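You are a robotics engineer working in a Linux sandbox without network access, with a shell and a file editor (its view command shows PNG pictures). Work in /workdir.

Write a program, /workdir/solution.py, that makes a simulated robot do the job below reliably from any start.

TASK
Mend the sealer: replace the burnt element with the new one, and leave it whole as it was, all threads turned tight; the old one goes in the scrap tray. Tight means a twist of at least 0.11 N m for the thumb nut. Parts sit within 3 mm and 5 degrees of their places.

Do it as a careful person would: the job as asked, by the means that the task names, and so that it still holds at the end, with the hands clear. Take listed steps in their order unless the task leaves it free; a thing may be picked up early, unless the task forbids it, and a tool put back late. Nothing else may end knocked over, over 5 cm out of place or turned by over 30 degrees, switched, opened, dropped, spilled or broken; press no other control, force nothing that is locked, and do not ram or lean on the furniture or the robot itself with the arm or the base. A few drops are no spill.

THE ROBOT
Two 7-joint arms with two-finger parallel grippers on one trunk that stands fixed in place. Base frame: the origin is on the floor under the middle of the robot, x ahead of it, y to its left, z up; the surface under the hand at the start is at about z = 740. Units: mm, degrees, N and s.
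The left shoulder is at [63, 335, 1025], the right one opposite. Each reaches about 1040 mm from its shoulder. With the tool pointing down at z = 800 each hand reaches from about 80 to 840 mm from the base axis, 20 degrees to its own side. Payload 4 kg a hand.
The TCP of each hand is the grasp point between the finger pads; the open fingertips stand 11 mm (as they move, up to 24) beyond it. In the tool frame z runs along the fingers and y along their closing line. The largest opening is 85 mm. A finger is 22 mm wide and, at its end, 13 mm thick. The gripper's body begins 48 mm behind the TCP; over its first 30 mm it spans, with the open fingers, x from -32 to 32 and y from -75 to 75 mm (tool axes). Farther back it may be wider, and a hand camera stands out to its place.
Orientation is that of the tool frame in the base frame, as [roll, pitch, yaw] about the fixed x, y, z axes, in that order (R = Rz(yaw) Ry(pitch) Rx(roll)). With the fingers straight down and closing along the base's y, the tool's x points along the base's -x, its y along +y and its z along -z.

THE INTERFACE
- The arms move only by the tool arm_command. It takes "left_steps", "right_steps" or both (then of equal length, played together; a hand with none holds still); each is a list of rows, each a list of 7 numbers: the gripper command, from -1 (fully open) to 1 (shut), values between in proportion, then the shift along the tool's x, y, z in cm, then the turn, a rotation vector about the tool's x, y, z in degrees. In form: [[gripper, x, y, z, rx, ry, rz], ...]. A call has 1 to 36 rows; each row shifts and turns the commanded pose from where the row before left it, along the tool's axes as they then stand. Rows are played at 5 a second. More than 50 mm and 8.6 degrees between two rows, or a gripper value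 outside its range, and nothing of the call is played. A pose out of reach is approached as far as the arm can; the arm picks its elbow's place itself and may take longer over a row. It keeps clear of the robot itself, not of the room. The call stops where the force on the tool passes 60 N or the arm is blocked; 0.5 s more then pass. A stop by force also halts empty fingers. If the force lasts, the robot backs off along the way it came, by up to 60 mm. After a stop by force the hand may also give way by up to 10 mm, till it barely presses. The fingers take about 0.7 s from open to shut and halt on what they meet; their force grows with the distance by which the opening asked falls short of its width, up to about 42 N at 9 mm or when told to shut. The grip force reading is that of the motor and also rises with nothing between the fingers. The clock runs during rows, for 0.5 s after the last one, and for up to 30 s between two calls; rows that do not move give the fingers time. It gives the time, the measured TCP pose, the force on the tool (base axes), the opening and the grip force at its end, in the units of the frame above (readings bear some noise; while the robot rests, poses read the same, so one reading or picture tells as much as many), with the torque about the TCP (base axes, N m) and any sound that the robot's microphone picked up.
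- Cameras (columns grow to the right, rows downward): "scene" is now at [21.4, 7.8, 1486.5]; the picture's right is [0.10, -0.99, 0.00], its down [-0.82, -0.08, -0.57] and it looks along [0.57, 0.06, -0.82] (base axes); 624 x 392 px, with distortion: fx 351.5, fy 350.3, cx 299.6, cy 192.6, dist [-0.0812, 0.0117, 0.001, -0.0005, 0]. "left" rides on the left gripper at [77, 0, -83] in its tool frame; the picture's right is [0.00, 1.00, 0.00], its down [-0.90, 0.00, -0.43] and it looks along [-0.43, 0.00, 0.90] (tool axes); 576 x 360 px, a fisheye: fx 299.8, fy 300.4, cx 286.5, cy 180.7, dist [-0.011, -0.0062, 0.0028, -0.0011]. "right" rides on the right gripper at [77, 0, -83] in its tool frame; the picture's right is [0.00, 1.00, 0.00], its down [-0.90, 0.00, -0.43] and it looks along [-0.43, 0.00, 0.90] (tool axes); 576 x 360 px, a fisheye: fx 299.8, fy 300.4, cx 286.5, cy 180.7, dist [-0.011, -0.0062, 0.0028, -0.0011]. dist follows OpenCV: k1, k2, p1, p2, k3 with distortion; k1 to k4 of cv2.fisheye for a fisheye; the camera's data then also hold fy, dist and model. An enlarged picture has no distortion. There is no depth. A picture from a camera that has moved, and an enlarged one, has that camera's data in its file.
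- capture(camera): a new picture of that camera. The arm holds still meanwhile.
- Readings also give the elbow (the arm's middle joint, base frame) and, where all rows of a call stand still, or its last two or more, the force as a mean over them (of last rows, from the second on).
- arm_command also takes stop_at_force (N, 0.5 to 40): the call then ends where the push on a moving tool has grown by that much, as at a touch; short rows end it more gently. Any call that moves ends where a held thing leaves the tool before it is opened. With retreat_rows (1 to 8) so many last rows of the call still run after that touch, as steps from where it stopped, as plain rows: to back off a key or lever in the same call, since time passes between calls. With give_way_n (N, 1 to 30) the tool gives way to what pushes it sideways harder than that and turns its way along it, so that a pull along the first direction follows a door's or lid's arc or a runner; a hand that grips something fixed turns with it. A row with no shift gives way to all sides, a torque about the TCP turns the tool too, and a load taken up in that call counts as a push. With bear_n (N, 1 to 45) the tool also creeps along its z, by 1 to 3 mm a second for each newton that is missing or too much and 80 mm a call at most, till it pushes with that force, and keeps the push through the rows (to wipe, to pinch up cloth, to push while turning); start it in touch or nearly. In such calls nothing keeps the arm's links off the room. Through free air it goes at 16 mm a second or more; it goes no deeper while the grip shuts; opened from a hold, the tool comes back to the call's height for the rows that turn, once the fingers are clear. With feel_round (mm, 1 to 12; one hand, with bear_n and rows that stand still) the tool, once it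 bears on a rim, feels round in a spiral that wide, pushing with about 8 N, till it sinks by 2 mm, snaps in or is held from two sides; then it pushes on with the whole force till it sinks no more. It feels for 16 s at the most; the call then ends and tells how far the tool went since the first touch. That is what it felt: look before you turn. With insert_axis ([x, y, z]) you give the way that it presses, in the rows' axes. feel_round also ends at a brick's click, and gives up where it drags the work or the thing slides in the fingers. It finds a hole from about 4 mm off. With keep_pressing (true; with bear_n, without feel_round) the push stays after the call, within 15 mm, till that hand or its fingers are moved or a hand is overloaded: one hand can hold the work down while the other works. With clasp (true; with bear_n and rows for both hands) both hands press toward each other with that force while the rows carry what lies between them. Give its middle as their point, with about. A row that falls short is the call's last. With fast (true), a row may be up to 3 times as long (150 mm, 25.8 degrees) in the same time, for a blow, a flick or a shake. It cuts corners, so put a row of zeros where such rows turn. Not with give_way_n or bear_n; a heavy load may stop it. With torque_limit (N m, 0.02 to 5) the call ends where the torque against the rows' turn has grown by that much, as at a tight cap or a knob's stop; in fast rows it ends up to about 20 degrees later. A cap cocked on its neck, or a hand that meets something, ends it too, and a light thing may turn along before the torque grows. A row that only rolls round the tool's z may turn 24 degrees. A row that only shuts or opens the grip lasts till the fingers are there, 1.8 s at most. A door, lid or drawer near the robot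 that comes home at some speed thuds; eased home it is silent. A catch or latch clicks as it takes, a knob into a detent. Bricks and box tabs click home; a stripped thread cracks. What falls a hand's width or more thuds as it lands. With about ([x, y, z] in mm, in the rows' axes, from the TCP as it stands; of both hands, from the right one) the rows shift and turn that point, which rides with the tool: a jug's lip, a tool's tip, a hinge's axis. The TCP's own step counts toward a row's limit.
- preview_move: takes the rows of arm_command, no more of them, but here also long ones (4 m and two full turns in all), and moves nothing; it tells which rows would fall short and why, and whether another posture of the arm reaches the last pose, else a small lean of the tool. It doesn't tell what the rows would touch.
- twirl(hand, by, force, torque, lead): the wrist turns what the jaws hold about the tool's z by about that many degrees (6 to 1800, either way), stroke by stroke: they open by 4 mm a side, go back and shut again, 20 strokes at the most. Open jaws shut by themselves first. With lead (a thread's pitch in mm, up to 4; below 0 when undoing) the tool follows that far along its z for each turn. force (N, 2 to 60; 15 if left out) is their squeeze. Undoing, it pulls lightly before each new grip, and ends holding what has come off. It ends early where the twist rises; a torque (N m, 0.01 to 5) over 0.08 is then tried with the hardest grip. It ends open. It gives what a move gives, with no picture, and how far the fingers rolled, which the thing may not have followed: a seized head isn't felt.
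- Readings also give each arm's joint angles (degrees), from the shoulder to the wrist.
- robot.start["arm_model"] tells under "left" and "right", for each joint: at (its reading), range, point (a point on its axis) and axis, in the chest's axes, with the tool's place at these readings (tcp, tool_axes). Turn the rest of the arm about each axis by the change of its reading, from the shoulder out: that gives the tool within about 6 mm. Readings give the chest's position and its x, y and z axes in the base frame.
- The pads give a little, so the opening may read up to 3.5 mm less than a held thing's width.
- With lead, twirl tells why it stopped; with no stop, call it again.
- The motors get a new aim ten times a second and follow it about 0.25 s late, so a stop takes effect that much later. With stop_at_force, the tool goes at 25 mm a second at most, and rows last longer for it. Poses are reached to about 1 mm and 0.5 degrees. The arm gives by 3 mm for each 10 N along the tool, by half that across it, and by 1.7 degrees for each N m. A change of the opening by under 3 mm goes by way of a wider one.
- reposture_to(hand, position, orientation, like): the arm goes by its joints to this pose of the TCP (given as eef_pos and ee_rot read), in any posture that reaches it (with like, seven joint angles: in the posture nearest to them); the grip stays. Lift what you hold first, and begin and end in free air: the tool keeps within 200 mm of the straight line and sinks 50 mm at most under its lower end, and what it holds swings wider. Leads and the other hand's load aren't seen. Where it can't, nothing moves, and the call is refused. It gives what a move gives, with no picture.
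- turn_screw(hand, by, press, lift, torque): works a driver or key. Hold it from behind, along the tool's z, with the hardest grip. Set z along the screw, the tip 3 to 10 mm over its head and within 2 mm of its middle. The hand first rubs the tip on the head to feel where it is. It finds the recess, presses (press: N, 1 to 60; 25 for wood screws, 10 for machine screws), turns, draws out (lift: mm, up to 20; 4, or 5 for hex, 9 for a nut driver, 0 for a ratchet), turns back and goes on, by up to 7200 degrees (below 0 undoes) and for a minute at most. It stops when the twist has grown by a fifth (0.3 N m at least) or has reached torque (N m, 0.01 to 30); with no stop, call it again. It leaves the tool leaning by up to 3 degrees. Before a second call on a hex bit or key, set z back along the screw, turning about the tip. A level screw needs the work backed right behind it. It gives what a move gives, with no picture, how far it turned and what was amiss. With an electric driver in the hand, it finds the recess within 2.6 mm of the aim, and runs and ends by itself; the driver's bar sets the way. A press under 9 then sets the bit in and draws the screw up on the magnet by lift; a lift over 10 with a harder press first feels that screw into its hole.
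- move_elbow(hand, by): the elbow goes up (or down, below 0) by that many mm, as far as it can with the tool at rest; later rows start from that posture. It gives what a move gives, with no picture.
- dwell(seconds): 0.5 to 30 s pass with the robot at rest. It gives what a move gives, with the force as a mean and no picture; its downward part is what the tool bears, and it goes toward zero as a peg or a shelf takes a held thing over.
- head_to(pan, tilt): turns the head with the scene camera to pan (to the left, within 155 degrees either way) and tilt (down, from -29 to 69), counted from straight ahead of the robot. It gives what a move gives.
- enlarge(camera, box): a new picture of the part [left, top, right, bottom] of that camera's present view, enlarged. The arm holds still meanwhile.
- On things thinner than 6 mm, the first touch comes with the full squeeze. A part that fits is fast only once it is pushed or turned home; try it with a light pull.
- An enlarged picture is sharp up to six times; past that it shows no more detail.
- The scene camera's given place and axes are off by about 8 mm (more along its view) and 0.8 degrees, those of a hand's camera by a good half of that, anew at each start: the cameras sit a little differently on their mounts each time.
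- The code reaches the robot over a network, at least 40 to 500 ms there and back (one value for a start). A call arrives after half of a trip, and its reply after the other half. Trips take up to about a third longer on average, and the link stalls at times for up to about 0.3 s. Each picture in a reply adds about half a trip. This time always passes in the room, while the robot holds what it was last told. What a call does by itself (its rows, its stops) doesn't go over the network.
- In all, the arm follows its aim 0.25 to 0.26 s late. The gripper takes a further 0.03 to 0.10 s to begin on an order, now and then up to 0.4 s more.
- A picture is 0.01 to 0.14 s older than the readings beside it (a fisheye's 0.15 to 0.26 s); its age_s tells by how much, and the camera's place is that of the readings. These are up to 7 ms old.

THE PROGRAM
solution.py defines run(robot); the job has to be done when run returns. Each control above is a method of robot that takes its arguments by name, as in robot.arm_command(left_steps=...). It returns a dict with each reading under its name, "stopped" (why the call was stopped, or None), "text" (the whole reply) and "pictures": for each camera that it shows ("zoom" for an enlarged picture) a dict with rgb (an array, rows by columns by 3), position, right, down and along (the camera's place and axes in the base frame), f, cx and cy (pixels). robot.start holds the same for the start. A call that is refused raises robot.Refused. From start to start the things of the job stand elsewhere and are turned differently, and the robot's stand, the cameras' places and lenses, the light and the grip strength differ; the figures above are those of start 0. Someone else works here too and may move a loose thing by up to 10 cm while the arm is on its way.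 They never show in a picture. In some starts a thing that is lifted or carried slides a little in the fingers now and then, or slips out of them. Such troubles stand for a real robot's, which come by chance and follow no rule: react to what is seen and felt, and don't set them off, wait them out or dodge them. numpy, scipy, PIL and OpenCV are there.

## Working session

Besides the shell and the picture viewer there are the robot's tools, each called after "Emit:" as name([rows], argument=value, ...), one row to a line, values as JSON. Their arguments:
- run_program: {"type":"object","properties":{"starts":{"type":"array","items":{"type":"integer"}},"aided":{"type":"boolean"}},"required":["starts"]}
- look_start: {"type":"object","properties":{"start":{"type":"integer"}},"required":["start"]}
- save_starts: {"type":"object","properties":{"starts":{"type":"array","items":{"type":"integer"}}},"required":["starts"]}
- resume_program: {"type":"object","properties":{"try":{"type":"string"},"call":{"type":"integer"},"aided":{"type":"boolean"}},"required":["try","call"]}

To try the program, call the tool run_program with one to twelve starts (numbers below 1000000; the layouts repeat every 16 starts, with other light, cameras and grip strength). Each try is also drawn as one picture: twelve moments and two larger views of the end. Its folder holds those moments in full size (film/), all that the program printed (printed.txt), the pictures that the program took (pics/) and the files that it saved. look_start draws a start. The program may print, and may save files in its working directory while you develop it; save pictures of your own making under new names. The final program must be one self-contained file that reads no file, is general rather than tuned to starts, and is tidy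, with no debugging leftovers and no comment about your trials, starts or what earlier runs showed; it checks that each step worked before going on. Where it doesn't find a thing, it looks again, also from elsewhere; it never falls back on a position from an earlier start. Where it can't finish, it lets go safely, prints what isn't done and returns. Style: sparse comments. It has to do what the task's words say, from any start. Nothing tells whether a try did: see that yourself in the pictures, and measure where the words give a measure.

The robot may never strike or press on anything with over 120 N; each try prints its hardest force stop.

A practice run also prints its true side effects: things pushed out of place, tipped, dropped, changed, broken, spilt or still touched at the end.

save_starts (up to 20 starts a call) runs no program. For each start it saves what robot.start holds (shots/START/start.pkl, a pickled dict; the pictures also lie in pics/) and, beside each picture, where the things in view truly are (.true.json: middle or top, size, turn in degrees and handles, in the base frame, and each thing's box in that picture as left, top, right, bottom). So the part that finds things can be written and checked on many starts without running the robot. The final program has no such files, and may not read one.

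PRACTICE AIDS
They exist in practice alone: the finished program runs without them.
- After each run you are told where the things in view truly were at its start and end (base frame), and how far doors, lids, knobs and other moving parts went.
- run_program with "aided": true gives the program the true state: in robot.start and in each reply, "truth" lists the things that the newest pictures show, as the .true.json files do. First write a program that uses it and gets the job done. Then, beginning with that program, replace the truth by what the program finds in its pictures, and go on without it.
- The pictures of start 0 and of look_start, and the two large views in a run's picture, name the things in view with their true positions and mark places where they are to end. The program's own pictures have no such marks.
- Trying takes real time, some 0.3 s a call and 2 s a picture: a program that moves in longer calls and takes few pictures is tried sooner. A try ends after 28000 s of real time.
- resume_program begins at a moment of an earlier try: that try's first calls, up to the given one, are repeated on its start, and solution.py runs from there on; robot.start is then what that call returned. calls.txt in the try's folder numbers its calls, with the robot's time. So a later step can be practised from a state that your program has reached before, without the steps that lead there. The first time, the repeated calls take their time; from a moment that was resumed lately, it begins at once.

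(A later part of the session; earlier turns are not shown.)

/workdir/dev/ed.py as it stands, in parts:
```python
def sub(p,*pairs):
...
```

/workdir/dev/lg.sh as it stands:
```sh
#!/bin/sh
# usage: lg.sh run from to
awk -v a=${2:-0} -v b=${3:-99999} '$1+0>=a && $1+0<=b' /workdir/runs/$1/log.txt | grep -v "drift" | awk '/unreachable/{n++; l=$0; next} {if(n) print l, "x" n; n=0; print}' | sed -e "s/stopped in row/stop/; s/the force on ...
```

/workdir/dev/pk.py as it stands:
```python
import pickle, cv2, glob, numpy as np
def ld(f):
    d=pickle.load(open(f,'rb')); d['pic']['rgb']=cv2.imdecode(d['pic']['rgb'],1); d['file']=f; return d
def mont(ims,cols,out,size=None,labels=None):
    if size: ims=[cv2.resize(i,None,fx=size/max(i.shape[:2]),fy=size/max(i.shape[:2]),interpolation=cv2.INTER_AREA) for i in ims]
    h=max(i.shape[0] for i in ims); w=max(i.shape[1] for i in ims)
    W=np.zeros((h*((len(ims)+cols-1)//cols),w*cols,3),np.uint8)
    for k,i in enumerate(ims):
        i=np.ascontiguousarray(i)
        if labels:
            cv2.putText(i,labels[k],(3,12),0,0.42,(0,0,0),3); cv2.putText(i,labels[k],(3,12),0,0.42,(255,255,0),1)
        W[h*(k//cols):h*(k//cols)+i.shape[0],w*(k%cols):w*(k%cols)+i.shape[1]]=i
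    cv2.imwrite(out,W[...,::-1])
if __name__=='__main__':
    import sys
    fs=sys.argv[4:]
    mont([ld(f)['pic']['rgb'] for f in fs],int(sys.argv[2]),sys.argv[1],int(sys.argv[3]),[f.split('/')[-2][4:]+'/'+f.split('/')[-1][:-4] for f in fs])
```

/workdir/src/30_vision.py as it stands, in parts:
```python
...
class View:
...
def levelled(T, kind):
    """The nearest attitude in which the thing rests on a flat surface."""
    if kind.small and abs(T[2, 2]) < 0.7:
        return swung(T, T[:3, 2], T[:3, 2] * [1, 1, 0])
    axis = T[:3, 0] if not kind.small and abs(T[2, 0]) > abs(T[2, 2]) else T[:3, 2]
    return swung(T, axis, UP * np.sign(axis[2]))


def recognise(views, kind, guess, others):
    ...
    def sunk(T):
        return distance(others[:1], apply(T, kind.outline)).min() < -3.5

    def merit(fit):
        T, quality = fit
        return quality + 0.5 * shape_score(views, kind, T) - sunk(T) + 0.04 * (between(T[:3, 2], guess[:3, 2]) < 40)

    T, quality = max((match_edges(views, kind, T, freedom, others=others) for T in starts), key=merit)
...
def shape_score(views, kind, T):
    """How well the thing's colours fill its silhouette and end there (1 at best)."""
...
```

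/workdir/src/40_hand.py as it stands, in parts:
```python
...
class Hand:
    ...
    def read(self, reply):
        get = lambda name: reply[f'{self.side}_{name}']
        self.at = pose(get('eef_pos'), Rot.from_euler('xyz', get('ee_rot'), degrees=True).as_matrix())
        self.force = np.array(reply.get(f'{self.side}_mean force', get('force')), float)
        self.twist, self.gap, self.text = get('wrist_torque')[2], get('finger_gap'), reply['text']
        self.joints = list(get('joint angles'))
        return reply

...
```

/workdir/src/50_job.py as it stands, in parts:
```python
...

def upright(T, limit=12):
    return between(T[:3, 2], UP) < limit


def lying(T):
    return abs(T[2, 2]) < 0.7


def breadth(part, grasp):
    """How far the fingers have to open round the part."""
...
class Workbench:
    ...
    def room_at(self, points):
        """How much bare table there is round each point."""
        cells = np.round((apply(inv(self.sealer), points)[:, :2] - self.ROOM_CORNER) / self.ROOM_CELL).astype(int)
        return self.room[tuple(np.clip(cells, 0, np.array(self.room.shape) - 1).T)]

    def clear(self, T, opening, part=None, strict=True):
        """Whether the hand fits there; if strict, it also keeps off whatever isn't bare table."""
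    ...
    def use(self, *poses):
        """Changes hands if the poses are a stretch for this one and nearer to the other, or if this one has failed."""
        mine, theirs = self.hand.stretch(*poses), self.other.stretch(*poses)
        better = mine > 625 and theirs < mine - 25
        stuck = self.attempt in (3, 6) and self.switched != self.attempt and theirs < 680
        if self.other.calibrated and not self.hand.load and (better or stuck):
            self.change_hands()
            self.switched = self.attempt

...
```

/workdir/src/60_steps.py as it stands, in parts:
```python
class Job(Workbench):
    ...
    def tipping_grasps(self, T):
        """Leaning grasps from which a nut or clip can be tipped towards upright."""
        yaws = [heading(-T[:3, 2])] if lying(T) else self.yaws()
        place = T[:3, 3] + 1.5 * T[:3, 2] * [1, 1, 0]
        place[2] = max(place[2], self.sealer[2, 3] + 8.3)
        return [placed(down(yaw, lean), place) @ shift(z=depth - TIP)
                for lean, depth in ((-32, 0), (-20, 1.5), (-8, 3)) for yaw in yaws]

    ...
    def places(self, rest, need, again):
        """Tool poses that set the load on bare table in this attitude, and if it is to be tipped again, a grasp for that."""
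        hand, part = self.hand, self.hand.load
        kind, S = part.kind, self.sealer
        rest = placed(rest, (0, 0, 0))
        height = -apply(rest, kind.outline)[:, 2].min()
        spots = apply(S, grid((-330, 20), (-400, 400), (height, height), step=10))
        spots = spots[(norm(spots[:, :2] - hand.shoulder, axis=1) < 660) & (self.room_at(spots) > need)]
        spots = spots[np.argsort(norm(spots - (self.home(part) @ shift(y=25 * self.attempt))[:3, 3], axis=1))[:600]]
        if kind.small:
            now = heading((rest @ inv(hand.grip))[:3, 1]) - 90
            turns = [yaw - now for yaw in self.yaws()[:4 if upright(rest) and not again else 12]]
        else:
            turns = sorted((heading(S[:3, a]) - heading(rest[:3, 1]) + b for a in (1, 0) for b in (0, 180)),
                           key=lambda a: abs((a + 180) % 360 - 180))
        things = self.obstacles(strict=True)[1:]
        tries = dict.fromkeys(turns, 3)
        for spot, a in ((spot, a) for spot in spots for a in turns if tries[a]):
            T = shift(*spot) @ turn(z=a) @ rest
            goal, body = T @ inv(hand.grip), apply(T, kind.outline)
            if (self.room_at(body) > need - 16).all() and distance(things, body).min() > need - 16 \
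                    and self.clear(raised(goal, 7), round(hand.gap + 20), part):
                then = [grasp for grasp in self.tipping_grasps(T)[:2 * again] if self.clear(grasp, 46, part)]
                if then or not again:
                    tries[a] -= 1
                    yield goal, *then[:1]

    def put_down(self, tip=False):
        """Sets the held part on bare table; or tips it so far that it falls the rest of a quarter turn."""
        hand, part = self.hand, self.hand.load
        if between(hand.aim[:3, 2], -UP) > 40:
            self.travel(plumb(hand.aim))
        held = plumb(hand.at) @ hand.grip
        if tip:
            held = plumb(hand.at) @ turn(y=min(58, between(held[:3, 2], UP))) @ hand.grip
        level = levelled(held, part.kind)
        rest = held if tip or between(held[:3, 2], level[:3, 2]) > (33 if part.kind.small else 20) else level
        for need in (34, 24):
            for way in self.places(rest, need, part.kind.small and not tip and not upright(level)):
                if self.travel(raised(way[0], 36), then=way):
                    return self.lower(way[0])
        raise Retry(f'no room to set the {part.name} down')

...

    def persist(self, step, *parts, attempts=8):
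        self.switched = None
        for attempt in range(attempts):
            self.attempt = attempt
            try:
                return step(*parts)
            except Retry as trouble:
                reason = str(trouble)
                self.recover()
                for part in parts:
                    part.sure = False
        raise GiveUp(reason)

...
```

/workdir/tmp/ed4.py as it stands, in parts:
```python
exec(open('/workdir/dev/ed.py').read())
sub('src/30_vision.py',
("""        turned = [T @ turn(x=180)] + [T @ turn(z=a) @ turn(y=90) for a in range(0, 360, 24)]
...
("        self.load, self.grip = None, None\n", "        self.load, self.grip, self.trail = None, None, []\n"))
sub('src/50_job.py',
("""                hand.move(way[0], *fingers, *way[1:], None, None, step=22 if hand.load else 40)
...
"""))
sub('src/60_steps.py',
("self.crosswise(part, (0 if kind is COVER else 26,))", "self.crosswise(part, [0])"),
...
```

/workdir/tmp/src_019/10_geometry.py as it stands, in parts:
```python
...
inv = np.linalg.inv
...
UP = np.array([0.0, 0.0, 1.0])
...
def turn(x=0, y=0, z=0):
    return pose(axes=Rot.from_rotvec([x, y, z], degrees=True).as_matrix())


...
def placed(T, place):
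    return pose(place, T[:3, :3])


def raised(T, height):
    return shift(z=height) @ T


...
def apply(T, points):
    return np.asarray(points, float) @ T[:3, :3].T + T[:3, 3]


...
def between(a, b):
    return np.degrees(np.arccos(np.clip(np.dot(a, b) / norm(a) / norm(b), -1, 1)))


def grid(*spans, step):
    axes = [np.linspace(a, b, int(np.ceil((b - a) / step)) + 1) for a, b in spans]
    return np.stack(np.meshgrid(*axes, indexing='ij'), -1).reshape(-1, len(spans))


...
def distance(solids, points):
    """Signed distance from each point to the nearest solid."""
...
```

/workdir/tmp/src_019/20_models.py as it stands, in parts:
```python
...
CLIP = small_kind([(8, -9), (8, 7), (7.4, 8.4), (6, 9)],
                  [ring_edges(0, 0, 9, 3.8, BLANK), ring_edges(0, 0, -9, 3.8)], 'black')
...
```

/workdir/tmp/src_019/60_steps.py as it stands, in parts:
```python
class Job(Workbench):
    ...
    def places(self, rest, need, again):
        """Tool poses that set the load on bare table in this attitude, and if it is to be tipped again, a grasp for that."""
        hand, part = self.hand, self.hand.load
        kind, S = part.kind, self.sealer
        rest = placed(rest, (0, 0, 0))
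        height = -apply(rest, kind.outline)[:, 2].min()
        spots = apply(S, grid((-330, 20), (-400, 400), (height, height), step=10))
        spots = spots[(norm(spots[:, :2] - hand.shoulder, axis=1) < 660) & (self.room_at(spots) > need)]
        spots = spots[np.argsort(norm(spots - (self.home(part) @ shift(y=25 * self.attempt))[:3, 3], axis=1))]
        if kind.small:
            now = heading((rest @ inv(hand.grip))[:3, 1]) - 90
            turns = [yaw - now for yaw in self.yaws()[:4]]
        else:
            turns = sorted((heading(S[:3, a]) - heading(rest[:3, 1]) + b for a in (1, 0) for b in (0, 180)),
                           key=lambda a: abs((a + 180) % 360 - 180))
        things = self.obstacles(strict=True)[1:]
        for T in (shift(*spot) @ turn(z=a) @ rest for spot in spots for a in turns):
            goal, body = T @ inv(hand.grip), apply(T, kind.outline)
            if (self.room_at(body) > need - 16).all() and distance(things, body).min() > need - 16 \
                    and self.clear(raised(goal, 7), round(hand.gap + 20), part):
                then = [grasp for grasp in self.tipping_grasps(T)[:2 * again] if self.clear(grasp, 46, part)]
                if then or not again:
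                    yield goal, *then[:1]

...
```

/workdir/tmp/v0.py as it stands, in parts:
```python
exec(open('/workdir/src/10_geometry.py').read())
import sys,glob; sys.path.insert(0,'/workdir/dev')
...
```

```bash
cd /workdir; cat tmp/tr.py; for s in 28 32 42; do echo == $s; python tmp/tr.py 020_start$s nut | tail -45 | cut -c1-150 | awk 'NR%1==0' | tail -22; done; ls runs/020_start28 | head -8; ls runs/020_start28 | tail
```

```text
import sys,glob,pickle,numpy as np
run,name=sys.argv[1:3]; last=None
for f in sorted(glob.glob('/workdir/runs/%s/v*.pkl'%run)):
    d=pickle.load(open(f,'rb'))
    c=[(np.round(t['centre']).tolist(),t.get('tilt'),t.get('yaw')) for t in d['truth'] or [] if name in t['name'] and 'centre' in t]
    if c and c!=last: print(f[-7:-4],c,'tool',d['tool'][:3,3].round()); last=c
== 28
017 [([634.0, 94.0, 818.0], 0, -90.0), ([634.0, -114.0, 818.0], 0, -90.0)] tool [ 4.300e+02 -1.000e+00  1.061e+03]
031 [([634.0, 94.0, 818.0], 0, -90.0), ([526.0, -121.0, 747.0], 0, -36.0)] tool [ 511. -154.  809.]
034 [([634.0, 94.0, 818.0], 0, -90.0), ([526.0, -121.0, 747.0], 0, -36.0), ([700.0, 490.0, 752.0], 0, -90.0)] tool [635.  98. 873.]
035 [([525.0, 89.0, 747.0], 0, -40.0), ([526.0, -121.0, 747.0], 0, -36.0), ([700.0, 490.0, 752.0], 0, -90.0)] tool [509. 122. 808.]
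036 [([525.0, 89.0, 747.0], 0, -40.0), ([526.0, -121.0, 747.0], 0, -36.0)] tool [509.  57. 808.]
044 [([525.0, 89.0, 747.0], 0, -40.0), ([526.0, -121.0, 747.0], 0, -36.0), ([700.0, 490.0, 752.0], 0, -90.0)] tool [436. 176. 818.]
045 [([525.0, 89.0, 747.0], 0, -40.0), ([526.0, -121.0, 747.0], 0, -36.0)] tool [633. -11. 846.]
048 [([546.0, 158.0, 747.0], 0, 11.0), ([526.0, -121.0, 747.0], 0, -36.0), ([700.0, 490.0, 752.0], 0, -90.0)] tool [524.  89. 805.]
049 [([546.0, 158.0, 747.0], 0, 11.0), ([526.0, -121.0, 747.0], 0, -36.0)] tool [511.  56. 810.]
050 [([546.0, 158.0, 747.0], 0, 11.0), ([526.0, -121.0, 747.0], 0, -36.0), ([700.0, 490.0, 752.0], 0, -90.0)] tool [510. 121. 810.]
051 [([546.0, 158.0, 747.0], 0, 11.0), ([526.0, -121.0, 747.0], 0, -36.0)] tool [ 4.290e+02 -1.000e+00  1.059e+03]
052 [([546.0, 158.0, 747.0], 0, 11.0), ([526.0, -121.0, 747.0], 0, -36.0), ([700.0, 490.0, 752.0], 0, -90.0)] tool [577. 144. 897.]
054 [([546.0, 158.0, 747.0], 0, 11.0), ([526.0, -121.0, 747.0], 0, -36.0)] tool [ 429.   -0. 1059.]
055 [([546.0, 158.0, 747.0], 0, 11.0), ([526.0, -121.0, 747.0], 0, -36.0), ([700.0, 490.0, 752.0], 0, -90.0)] tool [533. 167. 805.]
056 [([523.0, 120.0, 747.0], 0, 43.0), ([526.0, -121.0, 747.0], 0, -36.0), ([700.0, 490.0, 752.0], 0, -90.0)] tool [537.  87. 808.]
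061 [([634.0, 95.0, 839.0], 0, 178.0), ([526.0, -121.0, 747.0], 0, -36.0), ([700.0, 490.0, 752.0], 0, -90.0)] tool [634.  95. 858.]
062 [([634.0, 94.0, 818.0], 0, 148.0), ([526.0, -121.0, 747.0], 0, -36.0), ([700.0, 490.0, 752.0], 0, -90.0)] tool [601.  79. 879.]
064 [([634.0, 94.0, 818.0], 0, 148.0), ([526.0, -121.0, 747.0], 0, -36.0)] tool [ 526. -121.  805.]
065 [([634.0, 94.0, 818.0], 0, 148.0), ([635.0, -113.0, 839.0], 0, 99.0)] tool [ 634. -112.  858.]
066 [([634.0, 94.0, 818.0], 0, 148.0), ([634.0, -114.0, 818.0], 0, 84.0)] tool [ 667. -100.  880.]
079 [([634.0, 94.0, 818.0], 0, 148.0), ([634.0, -114.0, 818.0], 0, 84.0), ([700.0, 490.0, 752.0], 0, -90.0)] tool [623.  72. 872.]
080 [([634.0, 94.0, 818.0], 0, 148.0), ([634.0, -114.0, 818.0], 0, 84.0)] tool [618.  -9. 935.]
== 32
003 [([584.0, 94.0, 818.0], 0, -90.0), ([584.0, -114.0, 818.0], 0, -90.0)] tool [ 379. -100. 1120.]
016 [([584.0, 94.0, 818.0], 0, -90.0), ([584.0, -114.0, 818.0], 0, -90.0), ([650.0, 490.0, 752.0], 0, -90.0)] tool [417. 166. 870.]
017 [([584.0, 94.0, 818.0], 0, -90.0), ([584.0, -114.0, 818.0], 0, -90.0)] tool [ 380.   -0. 1059.]
037 [([584.0, 94.0, 818.0], 0, -90.0), ([475.0, -10.0, 747.0], 0, -37.0)] tool [460. -42. 809.]
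040 [([584.0, 94.0, 818.0], 0, -90.0), ([475.0, -10.0, 747.0], 0, -37.0), ([650.0, 490.0, 752.0], 0, -90.0)] tool [583.  95. 871.]
041 [([475.0, 99.0, 747.0], 0, -38.0), ([475.0, -10.0, 747.0], 0, -37.0), ([650.0, 490.0, 752.0], 0, -90.0)] tool [459. 132. 808.]
042 [([475.0, 99.0, 747.0], 0, -38.0), ([475.0, -10.0, 747.0], 0, -37.0)] tool [460.  67. 809.]
053 [([475.0, 99.0, 747.0], 0, -38.0), ([475.0, -10.0, 747.0], 0, -37.0), ([650.0, 490.0, 752.0], 0, -90.0)] tool [385. 173. 819.]
054 [([475.0, 99.0, 747.0], 0, -38.0), ([475.0, -10.0, 747.0], 0, -37.0)] tool [585. -11. 848.]
057 [([469.0, 161.0, 747.0], 0, -38.0), ([475.0, -10.0, 747.0], 0, -37.0), ([650.0, 490.0, 752.0], 0, -90.0)] tool [475. 100. 803.]
058 [([469.0, 161.0, 747.0], 0, -38.0), ([475.0, -10.0, 747.0], 0, -37.0)] tool [461.  66. 808.]
059 [([469.0, 161.0, 747.0], 0, -38.0), ([475.0, -10.0, 747.0], 0, -37.0), ([650.0, 490.0, 752.0], 0, -90.0)] tool [462. 132. 807.]
060 [([469.0, 161.0, 747.0], 0, -38.0), ([475.0, -10.0, 747.0], 0, -37.0)] tool [ 380.   -2. 1058.]
061 [([469.0, 161.0, 747.0], 0, -38.0), ([475.0, -10.0, 747.0], 0, -37.0), ([650.0, 490.0, 752.0], 0, -90.0)] tool [452. 131. 807.]
064 [([585.0, 93.0, 839.0], 1, 97.0), ([475.0, -10.0, 747.0], 0, -37.0), ([650.0, 490.0, 752.0], 0, -90.0)] tool [584.  93. 857.]
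065 [([584.0, 94.0, 818.0], 0, 62.0), ([475.0, -10.0, 747.0], 0, -37.0), ([650.0, 490.0, 752.0], 0, -90.0)] tool [551.  79. 879.]
067 [([584.0, 94.0, 818.0], 0, 62.0), ([475.0, -10.0, 747.0], 0, -37.0)] tool [473. -12. 805.]
068 [([584.0, 94.0, 818.0], 0, 62.0), ([584.0, -114.0, 839.0], 1, 98.0)] tool [ 584. -113.  856.]
069 [([584.0, 94.0, 818.0], 0, 62.0), ([584.0, -114.0, 818.0], 0, 61.0)] tool [ 617. -100.  878.]
085 [([584.0, 94.0, 818.0], 0, 62.0), ([584.0, -114.0, 818.0], 0, 61.0), ([650.0, 490.0, 752.0], 0, -90.0)] tool [544.  74. 872.]
086 [([584.0, 94.0, 818.0], 0, 62.0), ([584.0, -114.0, 818.0], 0, 61.0)] tool [546.   7. 872.]
== 42
003 [([534.0, 94.0, 818.0], 0, -90.0), ([534.0, -114.0, 818.0], 0, -90.0)] tool [ 380. -101. 1120.]
016 [([534.0, 94.0, 818.0], 0, -90.0), ([534.0, -114.0, 818.0], 0, -90.0), ([600.0, 490.0, 752.0], 0, -90.0)] tool [369. 164. 870.]
017 [([534.0, 94.0, 818.0], 0, -90.0), ([534.0, -114.0, 818.0], 0, -90.0)] tool [ 329.    0. 1059.]
036 [([534.0, 94.0, 818.0], 0, -90.0), ([426.0, -121.0, 747.0], 0, -25.0)] tool [ 408. -154.  810.]
039 [([534.0, 94.0, 818.0], 0, -90.0), ([426.0, -121.0, 747.0], 0, -25.0), ([600.0, 490.0, 752.0], 0, -90.0)] tool [538.  95. 872.]
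040 [([423.0, 89.0, 747.0], 0, -116.0), ([426.0, -121.0, 747.0], 0, -25.0)] tool [411.  55. 815.]
041 [([423.0, 89.0, 747.0], 0, -116.0), ([426.0, -121.0, 747.0], 0, -25.0), ([600.0, 490.0, 752.0], 0, -90.0)] tool [411. 125. 815.]
042 [([423.0, 89.0, 747.0], 0, -116.0), ([426.0, -121.0, 747.0], 0, -25.0)] tool [ 328.    2. 1059.]
049 [([423.0, 89.0, 747.0], 0, -116.0), ([426.0, -121.0, 747.0], 0, -25.0), ([600.0, 490.0, 752.0], 0, -90.0)] tool [334. 174. 816.]
050 [([423.0, 89.0, 747.0], 0, -116.0), ([426.0, -121.0, 747.0], 0, -25.0)] tool [535. -10. 848.]
057 [([410.0, 157.0, 747.0], 0, -117.0), ([426.0, -121.0, 747.0], 0, -25.0), ([600.0, 490.0, 752.0], 0, -90.0)] tool [424.  91. 802.]
058 [([410.0, 157.0, 747.0], 0, -117.0), ([426.0, -121.0, 747.0], 0, -25.0)] tool [408.  56. 810.]
059 [([410.0, 157.0, 747.0], 0, -117.0), ([426.0, -121.0, 747.0], 0, -25.0), ([600.0, 490.0, 752.0], 0, -90.0)] tool [408. 121. 811.]
060 [([410.0, 157.0, 747.0], 0, -117.0), ([426.0, -121.0, 747.0], 0, -25.0)] tool [ 3.30e+02 -1.00e+00  1.06e+03]
061 [([410.0, 157.0, 747.0], 0, -117.0), ([426.0, -121.0, 747.0], 0, -25.0), ([600.0, 490.0, 752.0], 0, -90.0)] tool [396. 126. 812.]
064 [([535.0, 93.0, 838.0], 0, -69.0), ([426.0, -121.0, 747.0], 0, -25.0), ([600.0, 490.0, 752.0], 0, -90.0)] tool [535.  94. 856.]
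065 [([534.0, 94.0, 818.0], 0, -101.0), ([426.0, -121.0, 747.0], 0, -25.0), ([600.0, 490.0, 752.0], 0, -90.0)] tool [567.  80. 880.]
067 [([534.0, 94.0, 818.0], 0, -101.0), ([426.0, -121.0, 747.0], 0, -25.0)] tool [ 424. -118.  806.]
068 [([534.0, 94.0, 818.0], 0, -101.0), ([533.0, -115.0, 837.0], 0, 113.0)] tool [ 533. -115.  856.]
069 [([534.0, 94.0, 818.0], 0, -101.0), ([534.0, -114.0, 818.0], 0, 84.0)] tool [ 502. -100.  880.]
094 [([534.0, 94.0, 818.0], 0, -101.0), ([534.0, -114.0, 818.0], 0, 84.0), ([600.0, 490.0, 752.0], 0, -90.0)] tool [495.  72. 871.]
095 [([534.0, 94.0, 818.0], 0, -101.0), ([534.0, -114.0, 818.0], 0, 84.0)] tool [528. -10. 934.]
calls.txt
film
film.png
g039.pkl
g045.pkl
g061.pkl
g065.pkl
g069.pkl
v071.pkl
v072.pkl
v073.pkl
v074.pkl
v075.pkl
v076.pkl
v077.pkl
v078.pkl
v079.pkl
v080.pkl
```

```bash
cd /workdir; grep -l "not where it was" runs/*/log.txt | while read f; do grep -H "not where it was" $f | cut -c1-110; done | tail -40
```

```text
runs/013_start3/log.txt: 751.8     !! seize the thumb nut is not where it was
runs/015_start0/log.txt:1321.5     !! seize the cover clip is not where it was
runs/018_start12/log.txt: 168.6     !! seize the new element is not where it was
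runs/018_start12/log.txt: 233.1     !! seize the new element is not where it was
runs/018_start12/log.txt: 319.2     !! seize the new element is not where it was
runs/018_start12/log.txt: 425.9     !! seize the new element is not where it was
runs/018_start3/log.txt: 324.1     !! seize the cover is not where it was
runs/019_start16/log.txt:1495.4     !! seize the cover clip is not where it was
runs/019_start18/log.txt:1582.5     !! seize the cover clip is not where it was
runs/019_start21/log.txt:1018.1     !! seize the thumb nut is not where it was
runs/019_start25/log.txt:1369.4     !! seize the cover is not where it was
runs/020_start28/log.txt: 715.9     !! seize the thumb nut is not where it was
runs/020_start31/log.txt:1778.7     !! seize the cover clip is not where it was
runs/020_start32/log.txt: 740.1     !! seize the thumb nut is not where it was
runs/020_start33/log.txt:2061.7       !! seize the cover clip is not where it was
runs/020_start33/log.txt:2113.9        !! seize the cover clip is not where it was
runs/020_start34/log.txt:1298.5     !! seize the cover clip is not where it was
runs/020_start36/log.txt:1596.6     !! seize the cover clip is not where it was
runs/020_start36/log.txt:1676.0     !! seize the cover clip is not where it was
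runs/020_start42/log.txt: 800.8     !! seize the thumb nut is not where it was
runs/020_start43/log.txt:1688.5     !! seize the cover clip is not where it was
```

```bash
cd /workdir; dev/lg.sh 020_start33 1200 1700 | grep -v " fit (" | grep -v "survey\|let_go\|lift " | cut -c1-150 | head -110
```

```text
1209.0 wring <-0.2 -103.8 96.9 y-225.0 z179.8@-101> 90 R 
1223.2 [-2, -1, -3, 3, -1, -7, -6, 0, 7, 15, 17, 12, 20, 10, 31, 22]
1223.2 wring -> 0.27
1225.9 inspect nut-104 <-0.0 -104.0 77.5 y0.0 z0.0@0> R 
1233.0 v58 best (<-0.2 -104.0 78.9 y-0.2 z3.0@158> 0.57) flat 0.56 other 0.34 true nut [-0.3 0.1 -0.2] tilt 0
1233.0 inspect -> <-0.5 -104.0 78.9 y-0.1 z0.0@-20>
1233.0 lay_on cover R 
1233.0 fetch cover R 
1239.7 seize cover <-50.1 -260.5 28.6 y-269.9 z180.0@0> R 
1255.9 check_grip R 
1255.9 v61 grip [-0.2 0. -1.3] [-1.8 -1.2 0.1] q 0.82 true cover [-11.3 -0.5 -0.7] tilt 0
1255.9 fetch -> <-0.5 -0.0 65.5 y0.0 z0.0@0>
1268.8 ~ <-0.4 0.8 88.0 y89.9 z177.9@-29> [-0.4 -0.9 1.8] tz -0.02 gap 22.8 ['stop 17 : force
1271.0 inspect cover <0.2 0.9 67.9 y-0.0 z0.5@-79> R 
1275.9 v62 best (<-0.2 -0.3 65.6 y-0.0 z0.9@63> 0.73) flat 0.70 other 0.55 true element [1. 0.4 3.1] tilt 0
1275.9 inspect -> <-0.2 -0.3 64.6 y-0.0 z0.0@-151>
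1275.9 press_on clip-50 R 
1275.9 fetch clip-50 R 
1283.3 seize clip-50 <-110.7 -48.5 28.3 y-180.0 z180.0@0> R 
1293.0 INJECT
1297.3 !! fetch the cover clip slipped out
1297.3 recover R 
1306.1 press_on clip-50 R 
1307.7 inspect clip-50 <-114.6 -46.5 7.8 y71.8 z0.0@0> R 
1318.4 v66 best (<-116.8 -44.9 9.6 y-180.1 z179.8@-55> 0.60) flat 0.58 other 0.35 true clip [0.5 0.3 0.1] tilt 180
1318.4 inspect -> <-116.8 -44.9 9.4 y-180.2 z180.0@-51>
1318.4 fetch clip-50 R 
1318.4 park clip-50 R 
1318.4 move_aside clip-50 R 
1335.2 seize clip-50 <-113.8 -44.9 30.2 y-180.0 z172.0@180> R 
1348.4 put_down True R 
1355.8 lower <-90.9 -175.8 21.3 y-60.0 z122.0@120> R 
1359.7 ~ <-90.7 -175.5 22.8 y-59.9 z121.9@120> [-0.2 0. 0.4] tz -0.04 gap 16.1 ['stop 6 : force
1361.6 inspect clip-50 <-99.9 -159.7 11.7 y-60.3 z113.9@120> R 
1369.7 v70 best (<-97.4 -169.7 8.4 y-59.2 z88.0@-59> 0.57) flat 0.52 other 0.50 true clip [-0.3 1.1 0.3] tilt 89
1369.7 inspect -> <-97.5 -169.6 8.2 y-59.4 z90.0@-59>
1369.7 move_aside clip-50 R 
1388.5 seize clip-50 <-90.2 -181.9 28.7 y-239.4 z148.0@121> R 
1398.2 put_down True R 
1398.2 unreachable <-231.3 40.0 23.7 y-180.0 z122.0@0> right hand would fall short: row 6, 7, 8, 9 (row 6: the arm would meet the robot's body; short 
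1406.8 lower <-60.0 -221.3 23.7 y-90.0 z122.0@90> R 
1410.6 ~ <-59.0 -221.1 24.9 y-90.1 z121.9@90> [-0.1 0.7 0.1] tz 0.01 gap 15.4 ['stop 7 : force
1412.6 inspect clip-50 <-58.9 -199.8 10.3 y89.6 z0.2@-180> R 
1412.6 unreachable <-25.9 -185.8 72.3 y90.0 z180.0@0> right hand would fall short: row 4, 5, 6, 7, 8, 9, 10, 11, 12 (row 4: joint 4 at its end (1 is a
1419.4 v74 best (<-59.3 -200.6 9.6 y-180.1 z178.4@74> 0.56) flat 0.54 other 0.34 true clip [-0.5 -0.1 0.1] tilt 180
1419.4 inspect -> <-59.3 -200.8 9.4 y-180.1 z180.0@-78>
1419.4 move_aside clip-50 R 
1425.6 reposture [-8.6, 38.7, -102.2, 97.7, 37.7, 91.6, 84.5]
1430.2 now [28.1, 5.8, -23.9, 98.4, 2.5, 76.3, 127.6]
1441.2 seize clip-50 <-59.3 -213.5 29.8 y90.0 z148.0@90> R 
1450.9 put_down True R 
1461.1 lower <-99.8 -177.6 20.1 y-60.0 z122.0@120> R 
1464.7 ~ <-99.9 -176.5 22.9 y-60.1 z121.8@120> [-0.2 -0.4 0.6] tz -0.02 gap 14.8 ['stop 6 : force
1466.7 inspect clip-50 <-110.2 -158.8 10.9 y-134.4 z89.7@120> R 
1474.7 v78 best (<-109.9 -159.7 7.1 y-58.6 z90.0@-59> 0.61) flat 0.61 other 0.50 true clip [0.3 1.1 1.6] tilt 89
1474.7 inspect -> <-110.0 -159.8 6.9 y-58.9 z90.0@-59>
1474.7 move_aside clip-50 R 
1493.6 seize clip-50 <-102.7 -171.9 28.7 y-238.9 z148.0@121> R 
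1504.4 put_down True R 
1504.4 unreachable <-232.1 40.0 23.6 y-180.0 z122.0@0> right hand would fall short: row 6, 7, 8, 9 (row 6: the arm would meet the robot's body; short 
1512.8 lower <-70.0 -202.1 23.6 y-90.0 z122.0@90> R 
1516.7 ~ <-69.6 -201.9 23.7 y-90.1 z121.9@90> [-1.3 -0.7 0.8] tz -0.02 gap 14.7 ['stop 7 : force
1518.6 inspect clip-50 <-69.6 -179.7 9.2 y89.9 z0.2@180> R 
1526.1 v82 best (<-70.2 -181.1 9.1 y-180.1 z179.5@-144> 0.53) flat 0.53 other 0.36 
1526.1 inspect -> <-70.2 -181.1 9.0 y-180.3 z180.0@-151>
1526.1 move_aside clip-50 R 
1545.9 seize clip-50 <-70.2 -193.8 29.3 y90.0 z148.0@90> R 
1561.3 put_down True R 
1573.1 lower <-100.0 -227.3 20.8 y-60.0 z122.0@120> R 
1577.0 ~ <-100.0 -227.1 22.8 y-60.0 z122.0@120> [-0.3 0.9 0.6] tz -0.05 gap 14.8 ['stop 6 : force
1579.2 inspect clip-50 <-110.0 -209.9 10.1 y-39.6 z90.2@120> R 
1587.2 v86 best (<-108.3 -211.9 7.7 y-59.6 z88.9@-60> 0.69) flat 0.66 other 0.67 true clip [0.6 0.3 1. ] tilt 89
1587.2 inspect -> <-108.0 -211.3 9.2 y-240.4 z90.0@120>
1587.2 !! park the cover clip does not stand on the table
1587.2 recover R 
1597.4 press_on clip-50 R 
1597.4 inspect clip-50 <-108.0 -211.3 9.2 y-240.4 z90.0@120> R 
1606.7 v88 best (<-108.5 -212.0 7.3 y-59.4 z89.2@-59> 0.65) flat 0.64 other 0.59 true clip [0.8 0.4 1.4] tilt 89
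1606.7 inspect -> <-108.5 -211.9 7.4 y-59.5 z90.0@-59>
1606.7 fetch clip-50 R 
1606.7 park clip-50 R 
1606.7 move_aside clip-50 R 
1625.6 seize clip-50 <-101.3 -224.2 28.7 y-239.5 z148.0@121> R 
1640.0 put_down True R 
1648.5 lower <-111.8 190.0 23.4 y-180.0 z122.2@0> R 
1652.5 ~ <-110.9 189.7 24.0 y-179.9 z122.3@0> [-0.1 -1. 0. ] tz 0.00 gap 14.7 ['stop 7 : force
1654.4 inspect clip-50 <-89.1 189.8 9.5 y0.0 z0.2@-61> R 
1667.3 v92 best (<-89.8 189.6 8.8 y-180.1 z179.6@142> 0.66) flat 0.65 other 0.50 
1667.3 inspect -> <-89.8 189.6 8.8 y-180.1 z180.0@161>
1667.3 move_aside clip-50 R 
1673.6 reposture [-8.5, 39.4, -103.1, 98.1, 38.4, 91.8, 83.4]
1678.3 now [30.3, 5.5, -21.4, 98.6, 2.1, 76.1, 128.1]
1683.0 seize clip-50 <-102.5 189.6 29.2 y0.0 z148.0@-0> R 
1692.7 put_down True R 
```

```bash
cd /workdir; for d in runs/020_start*; do echo -n "${d#runs/020_} "; grep "wring  *->" $d/log.txt | awk '{printf "%s ", $NF}'; echo; done; grep -h " grip \[" runs/020_start*/log.txt | grep element | awk '{$1="";print}' | cut -c1-110 | sort -t'q' -k2 | head -12; cat runs/020_start28/printed.txt | head -20
```

```text
start28 0.24 0.23 
start29 0.23 0.28 
start30 0.23 0.28 
start31 0.23 0.28 
start32 0.22 0.23 
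start33 0.22 0.27 
start34 0.24 0.30 
start35 0.24 0.26 
start36 0.23 0.22 
start38 0.22 0.22 
start42 0.22 0.24 
start43 0.21 0.24 
 v50 grip [-0.2 -0.3 -1. ] [ 1.1 -3.3 -0.3] q 0.79 true element [-0.4 -1.3 -1.2] tilt 0
 v39 grip [-0.2 0.4 0.7] [0.7 0.4 0.2] q 0.81 true element [0.4 1. 1. ] tilt 0
 v39 grip [-0.2 -0.3 -0. ] [-0.6 0.8 -0.2] q 0.83 true element [-0.3 -0.5 1.1] tilt 1
 v39 grip [-0.3 -0.4 0.2] [-0.5 0.1 -0.1] q 0.84 true element [-0.5 -0.7 -0. ] tilt 0
 v44 grip [-0. 0. -0.2] [0.1 0.6 0.1] q 0.86 true element [ 0.1 -0.4 -0. ] tilt 0
 v54 grip [-0.1 -0.3 -1.5] [ 0.7 -1.7 -0.3] q 0.86 true element [-0.2 -0.6 -1.1] tilt 1
 v45 grip [-0.1 -0.2 -0.2] [-0.4 0.6 -0.2] q 0.86 true element [-0.2 0.3 0.9] tilt 1
 v45 grip [-0.3 0.6 1. ] [0.1 0.3 0.3] q 0.86 true element [1. 1.3 0.6] tilt 0
 v50 grip [ 0.1 -0.2 -1.1] [ 0.4 -3.8 -0.1] q 0.87 true element [-0.3 0.3 -3.4] tilt 0
 v44 grip [-0.1 -0.2 -0.2] [-0.3 0.4 -0.2] q 0.88 true element [ 0.2 -1.9 0.7] tilt 1
 v39 grip [-0. -0.1 -0.2] [-0.1 0.4 0.1] q 0.88 true element [-0.2 0.4 -0.4] tilt 0
 v45 grip [-0.3 -0.6 0.2] [-0.7 -0.3 -0.3] q 0.88 true element [-0.8 0.1 0.1] tilt 0
716 seize the thumb nut is not where it was
796 fetch the thumb nut had to be moved first
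The sealer is mended.
```

```bash
cd /workdir; dev/lg.sh 020_start36 1480 1900 | grep -v " fit (" | grep -v "survey\|let_go\|lift \|inspect [a-z]" | cut -c1-150 | head -80
```

```text
1490.4 take cover R 
1501.0 seize cover <-110.4 211.9 29.5 y-269.8 z180.0@0> R 
1510.2 put_down False R 
1516.6 lower <-50.0 -208.6 30.5 y90.0 z180.0@1> R 
1520.3 ~ <-49.3 -208.3 29.0 y-269.8 z179.9@-135> [0.2 0.8 0.8] tz 0.02 gap 23.0 ['stop 8 : force
1526.5 v89 best (<-49.7 -260.3 6.3 y0.3 z1.4@5> 0.71) flat 0.67 other 0.41 true cover [-11.4 0.3 0.4] tilt 0
1526.5 inspect -> <-49.7 -260.4 6.7 y0.3 z0.0@-179>
1526.5 !! fetch the cover had to be moved first
1526.5 recover R 
1538.7 lay_on cover R 
1551.4 v91 best (<-49.5 -259.6 6.7 y0.3 z1.4@11> 0.73) flat 0.68 other 0.51 true cover [-11.6 -0.4 0. ] tilt 0
1551.4 inspect -> <-49.4 -259.5 6.4 y0.4 z0.0@-6>
1551.4 fetch cover R 
1555.7 seize cover <-49.4 -259.5 28.1 y-269.6 z180.0@-180> R 
1568.8 check_grip R 
1568.8 v94 grip [-0.1 0.5 -2. ] [-0.9 -1.5 0.4] q 0.72 true cover [-11.3 -0.7 -1.4] tilt 0
1568.8 fetch -> <-0.5 0.0 65.5 y0.0 z0.0@0>
1580.2 ~ <-0.1 0.3 88.2 y-269.9 z178.3@-45> [-0.5 -0.4 0.6] tz 0.01 gap 22.7 ['stop 18 : force
1590.4 v95 best (<-0.0 -0.3 64.2 y-0.0 z1.5@-14> 0.75) flat 0.73 other 0.50 true element [1.2 1.3 3.5] tilt 0
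1590.4 inspect -> <-0.0 -0.1 64.2 y-0.0 z0.0@-174>
1590.4 press_on clip-50 R 
1590.4 fetch clip-50 R 
1596.6 seize clip-50 <-111.6 -49.9 28.1 y-180.0 z180.0@0> R 
1596.6 !! seize the cover clip is not where it was
1596.6 recover R 
1604.9 press_on clip-50 R 
1613.3 v98 best (<-145.6 -50.7 9.6 y-0.1 z0.5@42> 0.88) flat 0.88 other 0.85 true clip [-0.3 -0.1 -0.9] tilt 0
1627.9 v101 best (<-138.8 51.1 8.9 y-244.8 z0.7@-92> 0.91) flat 0.89 other 0.60 true clip [ 0. 0.1 -0.2] tilt 0
1627.9 inspect -> <-138.8 51.2 9.0 y-244.2 z0.0@100>
1627.9 fetch clip-50 R 
1633.3 seize clip-50 <-138.8 51.2 27.7 y0.0 z180.0@0> R 
1650.7 check_grip R 
1650.7 v104 grip [-0.9 -0. -0.7] [ 0. -0. 0.] q 0.39 true clip [ 0.7 -0.3 -0.1] tilt 0
1650.7 fetch -> <-25.0 -50.0 70.0 y-180.0 z0.0@0>
1662.3 ~ <-25.0 -50.1 88.0 y-179.8 z179.9@0> [-3.2 -1.4 9.5] tz -0.01 gap 15.6 ['heard: snap']
1670.3 v105 best (<-25.3 -50.1 70.2 y-0.1 z0.4@151> 0.81) flat 0.81 other 0.53 true clip [ 0.4 0.1 -0.5] tilt 0
1670.3 inspect -> <-25.3 -50.1 70.2 y-0.4 z0.0@39>
1670.3 press_on clip+50 R 
1670.3 fetch clip+50 R 
1676.0 seize clip+50 <-110.8 51.2 27.7 y-180.0 z180.0@0> R 
1676.0 !! seize the cover clip is not where it was
1676.0 recover R 
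1684.5 press_on clip+50 R 
1692.9 v108 best (<-112.6 49.4 8.1 y-121.1 z89.4@-121> 0.01) flat -0.00 other 0.01 true clip [ -33.2 -100.2 0.6] tilt 0
1707.5 v111 best (<-26.6 56.7 66.1 y0.1 z76.6@0> 0.36) flat 0.08 other 0.24 true nut [26.8 47.4 11.6] tilt 0
1722.1 v114 best (<-145.5 -50.5 10.0 y-0.1 z0.3@-78> 0.79) flat 0.80 other 0.33 true clip [-0.4 -0.3 -1.3] tilt 0
1722.1 inspect -> <-145.6 -50.5 9.8 y-0.0 z0.0@99>
1722.1 fetch clip+50 R 
1722.1 move_aside clip+50 R 
1730.3 take clip+50 R 
1730.3 !! take no way to take hold of the cover clip
1730.3 recover R 
1733.5 press_on clip+50 R 
1741.9 v117 best (<-145.9 -50.6 9.5 y-0.1 z0.5@131> 0.72) flat 0.73 other 0.30 true clip [-0.1 -0.3 -0.8] tilt 0
1741.9 inspect -> <-145.9 -50.6 9.5 y0.1 z0.0@148>
1741.9 fetch clip+50 R 
1741.9 move_aside clip+50 R 
1750.0 take clip+50 R 
1750.0 !! take no way to take hold of the cover clip
1750.0 recover R 
1753.2 press_on clip+50 R 
1753.2 change_hands R 
1776.4 v120 best (<-146.6 -50.2 10.9 y-0.2 z3.0@92> 0.61) flat 0.52 other 0.30 true clip [-0. -0.3 -1.2] tilt 0
1776.4 inspect -> <-146.4 -50.2 10.4 y-0.3 z0.0@73>
1776.4 fetch clip+50 L 
1776.4 change_hands L 
1797.5 move_aside clip+50 R 
1798.8 take clip+50 R 
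1798.8 !! take no way to take hold of the cover clip
1798.8 recover R 
1802.0 press_on clip+50 R 
1807.2 v123 best (<-145.8 -50.0 9.8 y-0.2 z1.3@175> 0.79) flat 0.79 other 0.51 true clip [-0.1 -0.8 -1.1] tilt 0
1807.2 inspect -> <-145.7 -50.0 9.6 y-0.2 z0.0@-1>
1807.2 fetch clip+50 R 
1807.2 move_aside clip+50 R 
1811.9 take clip+50 R 
1819.4 seize clip+50 <-139.7 -50.2 32.1 y-181.3 z180.0@0> R 
1828.5 put_down False R 
1832.3 lower <-110.0 144.2 32.2 y90.0 z179.9@90> R 
1835.9 ~ <-109.6 144.4 33.0 y-270.0 z179.9@0> [-0.6 -0.3 -0.1] tz 0.01 gap 15.7 ['stop 7 : force
```

```bash
cd /workdir; cat tmp/lib.py; cat dev/ed.py; cat tmp/e1.py; cat tmp/cov3.py | head -40
```

```text
import sys,glob,pickle,time,os; sys.path.insert(0,'/workdir/dev')
for f in sorted(glob.glob('/workdir/src/[123]*.py')): exec(open(f).read())
from pk import ld,mont
np.set_printoptions(precision=2,suppress=True,linewidth=200)
def V(run,n):
    d=ld('/workdir/runs/%s/v%03d.pkl'%(run,n)); v=View(d['pic'],d['tool'],d['gap'],d['mount'],d['tint']); v.truth=d['truth']; v.rgb=d['pic']['rgb']; return v
def RC(run,n):
    r=pickle.load(open('/workdir/runs/%s/r%03d.pkl'%(run,n),'rb')); r['views']=[V(run,k) for k in r['views']]; r['name']=r['kind']; r['kind']=globals()[r['kind']]; return r
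def fmt(T,S=np.eye(4)):
    T=inv(S)@T; return '<%.1f %.1f %.1f y%.1f z%.1f@%.0f>' % (*T[:3, 3], heading(T[:3, 1]) - 90, between(T[:3, 2], UP), heading(T[:3, 2]))
PAL=np.array([(90,160,90),(0,120,200),(230,0,0),(255,130,0),(240,180,150),(255,255,0),(0,0,0),(110,50,20),(255,255,255)],np.uint8)
def cls(v): return (PAL[v.classes]*(1-.6*v.hidden[...,None])+60*v.hidden[...,None]).astype(np.uint8)
def draw(v,kind,T,k=1.,im=None):
    im=cv2.resize(v.rgb if im is None else im,None,fx=k,fy=k,interpolation=cv2.INTER_CUBIC)
    if kind.edges is None: P=apply(T,kind.probes[0][0])
    else: E=moved_edges(T,kind.edges); P=E[v.visible(E,moved(T,kind.solids)),:3]
    for u in (v.pixels(P)+.5)*k-.5: cv2.circle(im,tuple((u*16).round().astype(int)),14,(255,0,255),-1,cv2.LINE_AA,4)
    return im
def sub(p,*pairs):
    p='/workdir/'+p; s=open(p).read()
    for a,b in pairs:
        if isinstance(a,tuple):
            i=s.index(a[0]); j=s.index(a[1],i) if a[1] else len(s); s=s[:i]+b+s[j:]
        else:
            assert s.count(a)==1,(p,a,s.count(a)); s=s.replace(a,b)
    open(p,'w').write(s)
exec(open('/workdir/tmp/lib.py').read())
_me=match_edges; F=[]
def match_edges(*a,**k):
    r=_me(*a,**k); F.append(r); return r
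for f in sorted(sum((glob.glob('/workdir/runs/%s/r*.pkl'%a) for a in sys.argv[1:]),[])):
    run,n=f.split("/")[-2],int(f[-7:-4])
    if os.environ.get("K") and pickle.load(open(f,"rb"))["kind"] not in os.environ["K"]: continue
    r=RC(run,n); F.clear(); t=time.time()
    G=r["guess"] if not os.environ.get("OFF") else shift(*np.random.default_rng(n).normal(0,4,3))@r["guess"]
    T=recognise(r["views"],r["kind"],G,r['others']); t=time.time()-t
    G=[(*x,shape_score(r['views'],r['kind'],x[0])) for x in F[:-1]]; K=lambda x:x[1]+.5*x[2]; b=max(G,key=K); o=max([x for x in G if between(x[0][:3,2],b[0][:3,2])>60],key=K)
    c=[x for x in r['truth'] or [] if 'centre' in x]; P=b[0] if T is None else T
    x=min(c,key=lambda x:norm(x['centre']-P[:3,3])) if c else None
    print(run[:3]+run[9:],n,r['name'],None if T is None else fmt(T,r['S']),'q%.2f s%.2f fl%.2f | o%.2f s%.2f z%.0f %.1fs'%(b[1],b[2],F[-1][1],o[1],o[2],between(o[0][:3,2],UP),t),x and (x['centre']-P[:3,3]).round(1), x and x['tilt'])
from cov import *
J=job()
for c in J.clips: c.pose=J.sealer@shift(-108,c.seat[1,3],9)
J.cover.pose=J.sealer@shift(-50,-265,7.5)
part=J.nuts[1]; res=pickle.load(open('cases.pkl','rb'))
t0=time.time()
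for zone,T,a in res[:45]:
    part.pose=T; J.hand=J.hands[int(T[1,3]>0)]
    if first(J,part,J.grasps(part)) is not None: continue
    G=J.cramped_grasps(part); k=first(J,part,G,(8,))
    g=None if k is None else inv(J.sealer)@G[k]
    print(zone,np.round((inv(J.sealer)@T)[:3,3]),round(T[2,2]),len(G),k,k is not None and (round(between(g[:3,2],-UP)),round(distance(J.obstacles(part)[1:],apply(G[k],hand_points(27))).min(),1)))
print(time.time()-t0)
J.nuts[0].pose=J.sealer@shift(-108,-104,7.5);J.nuts[1].pose=J.sealer@shift(-108,104,7.5)
for part,T in ((J.old,shift(-13,-17,60)),(J.old,shift(-13,0,60)),(J.old,shift(13,0,60)),(J.old,shift(-76,0,2)),(J.old,shift(-33,0,60)),(J.cover,shift(-100,161,7.5)@turn(z=180)@turn(y=180))):
    keep=part.pose; part.pose=J.sealer@T; G=J.cramped_grasps(part); k=first(J,part,G,(8,))
    print(part.name,T[:3,3],len(G),k,k is not None and ((inv(J.sealer)@G[k])[:3,3].round(),round(between(G[k][:3,2],-UP))))
    part.pose=keep
```

```bash
cd /workdir; rm -rf tmp/src_020; cp -r src tmp/src_020; cat tmp/cov.py | head -30; python - <<'E'
exec(open('/workdir/dev/ed.py').read())
sub('src/50_job.py',("""def upright(T, limit=12):
    return between(T[:3, 2], UP) < limit


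def lying(T):
    return abs(T[2, 2]) < 0.7


""",""))
sub('src/10_geometry.py',("""def grid(*spans, step):""","""def upright(T, limit=12):
    return between(T[:3, 2], UP) < limit


def lying(T):
    return abs(T[2, 2]) < 0.7


def grid(*spans, step):"""))
sub('src/30_vision.py',("if kind.small and abs(T[2, 2]) < 0.7:","if kind.small and lying(T):"),
("""        return quality + 0.5 * shape_score(views, kind, T) - sunk(T) + 0.04 * (between(T[:3, 2], guess[:3, 2]) < 40)
""","""        change = between(T[:3, 2], guess[:3, 2])
        swapped = kind is CLIP and lying(guess) and lying(T) and change > 120  # its two ends look much alike
        return quality + 0.5 * shape_score(views, kind, T) - sunk(T) + 0.04 * (change < 40) - 0.2 * swapped
"""))
sub('src/60_steps.py',("axis=1))[:600]]","axis=1))]"),
(("        tries = dict.fromkeys(turns, 3)","    def put_down"),"""
        def roomy(T):
            body = apply(T, kind.outline)
            return (self.room_at(body) > need - 16).all() and distance(things, body).min() > need - 16

        rests, tries = {a: turn(z=a) @ rest for a in turns}, dict.fromkeys(turns, 3)
        ways = ((spot, a) for spot in spots for a in turns if tries[a] and roomy(placed(rests[a], spot)))
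        for spot, a in itertools.islice(ways, 3000):
            T = placed(rests[a], spot)
            goal = T @ inv(hand.grip)
            if self.clear(raised(goal, 7), round(hand.gap + 20), part):
                then = [grasp for grasp in self.tipping_grasps(T)[:2 * again] if self.clear(grasp, 46, part)]
                if then or not again:
                    tries[a] -= 1
                    yield goal, *then[:1]

"""),
("attempts=8","attempts=12"))
sub('src/50_job.py',("self.attempt in (3, 6) and","self.attempt in (3, 6, 9) and"))
E
grep -n "survey" runs/020_start36/log.txt | sed -n 1,30p | cut -c1-40 | tail -18; grep -n "^ *8[5-9][0-9]\..* v[0-9]" runs/020_start36/log.txt | cut -c1-60
```

```text
import sys,glob,pickle,time,itertools
for f in sorted(glob.glob('/workdir/src/*.py')): exec(open(f).read())
class R:
    start=pickle.load(open('/workdir/shots/0/start.pkl','rb'))
    class Refused(Exception): pass
def job(x=560,y=0,yaw=0):
    J=Job(R)
    for h in J.hands: h.sealer=shift(x,y,740)@turn(z=yaw); h.calibrated=True
    J.assume_seated(); J.tray.pose=J.sealer@shift(-199,-145,12); J.new.pose=J.sealer@shift(-199,185,20)
    return J
def drop(J,part,x,y,att):
    T=J.sealer@shift(x,y,120)@att
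    P=apply(T,skin(part.kind.solids,4)); O=J.obstacles(part)
    for _ in range(60):
        d=distance(O,P).min()
        if d<0.1: break
        T=raised(T,-d); P=P-[0,0,d]
    # needs support under the middle
    c=apply(T,[[0,0,0]]); low=P[:,2].min()
    return T if distance(O,np.array([[*c[0,:2],low]]))[0]<0.6 else None
def first(J,part,grasps,spares=(16,7)):
    n=0
    for spare in spares:
        for k,grasp in enumerate(grasps):
            body = apply(inv(grasp) @ part.pose, part.kind.outline)
            opening = round(2 * np.abs(body[body[:, 2] < TIP + 1.2, 1]).max() + spare)
            if all(J.clear(grasp @ shift(z=-d), opening, part, False) for d in (0, 12, 25)): return k
73: 201.1    survey  R 
82: 246.6   survey  R 
87: 253.5    survey  R 
107: 341.4    survey  R 
123: 509.9    survey  R 
140: 716.4   survey  R 
155: 762.6   survey  R 
169: 810.4   survey  R 
182: 857.3   survey  R 
188: 864.9     survey  R 
213: 961.9     survey  R 
306:1478.2     survey  R 
348:1613.3   survey  R 
375:1692.9   survey  R 
383:1722.1     survey  R 
393:1741.9     survey  R 
405:1797.5     survey  R 
415:1807.2     survey  R 
184: 864.9    v62 best (<-110.3 51.2 13.7 y-1.2 z10.6@-32> 0
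```

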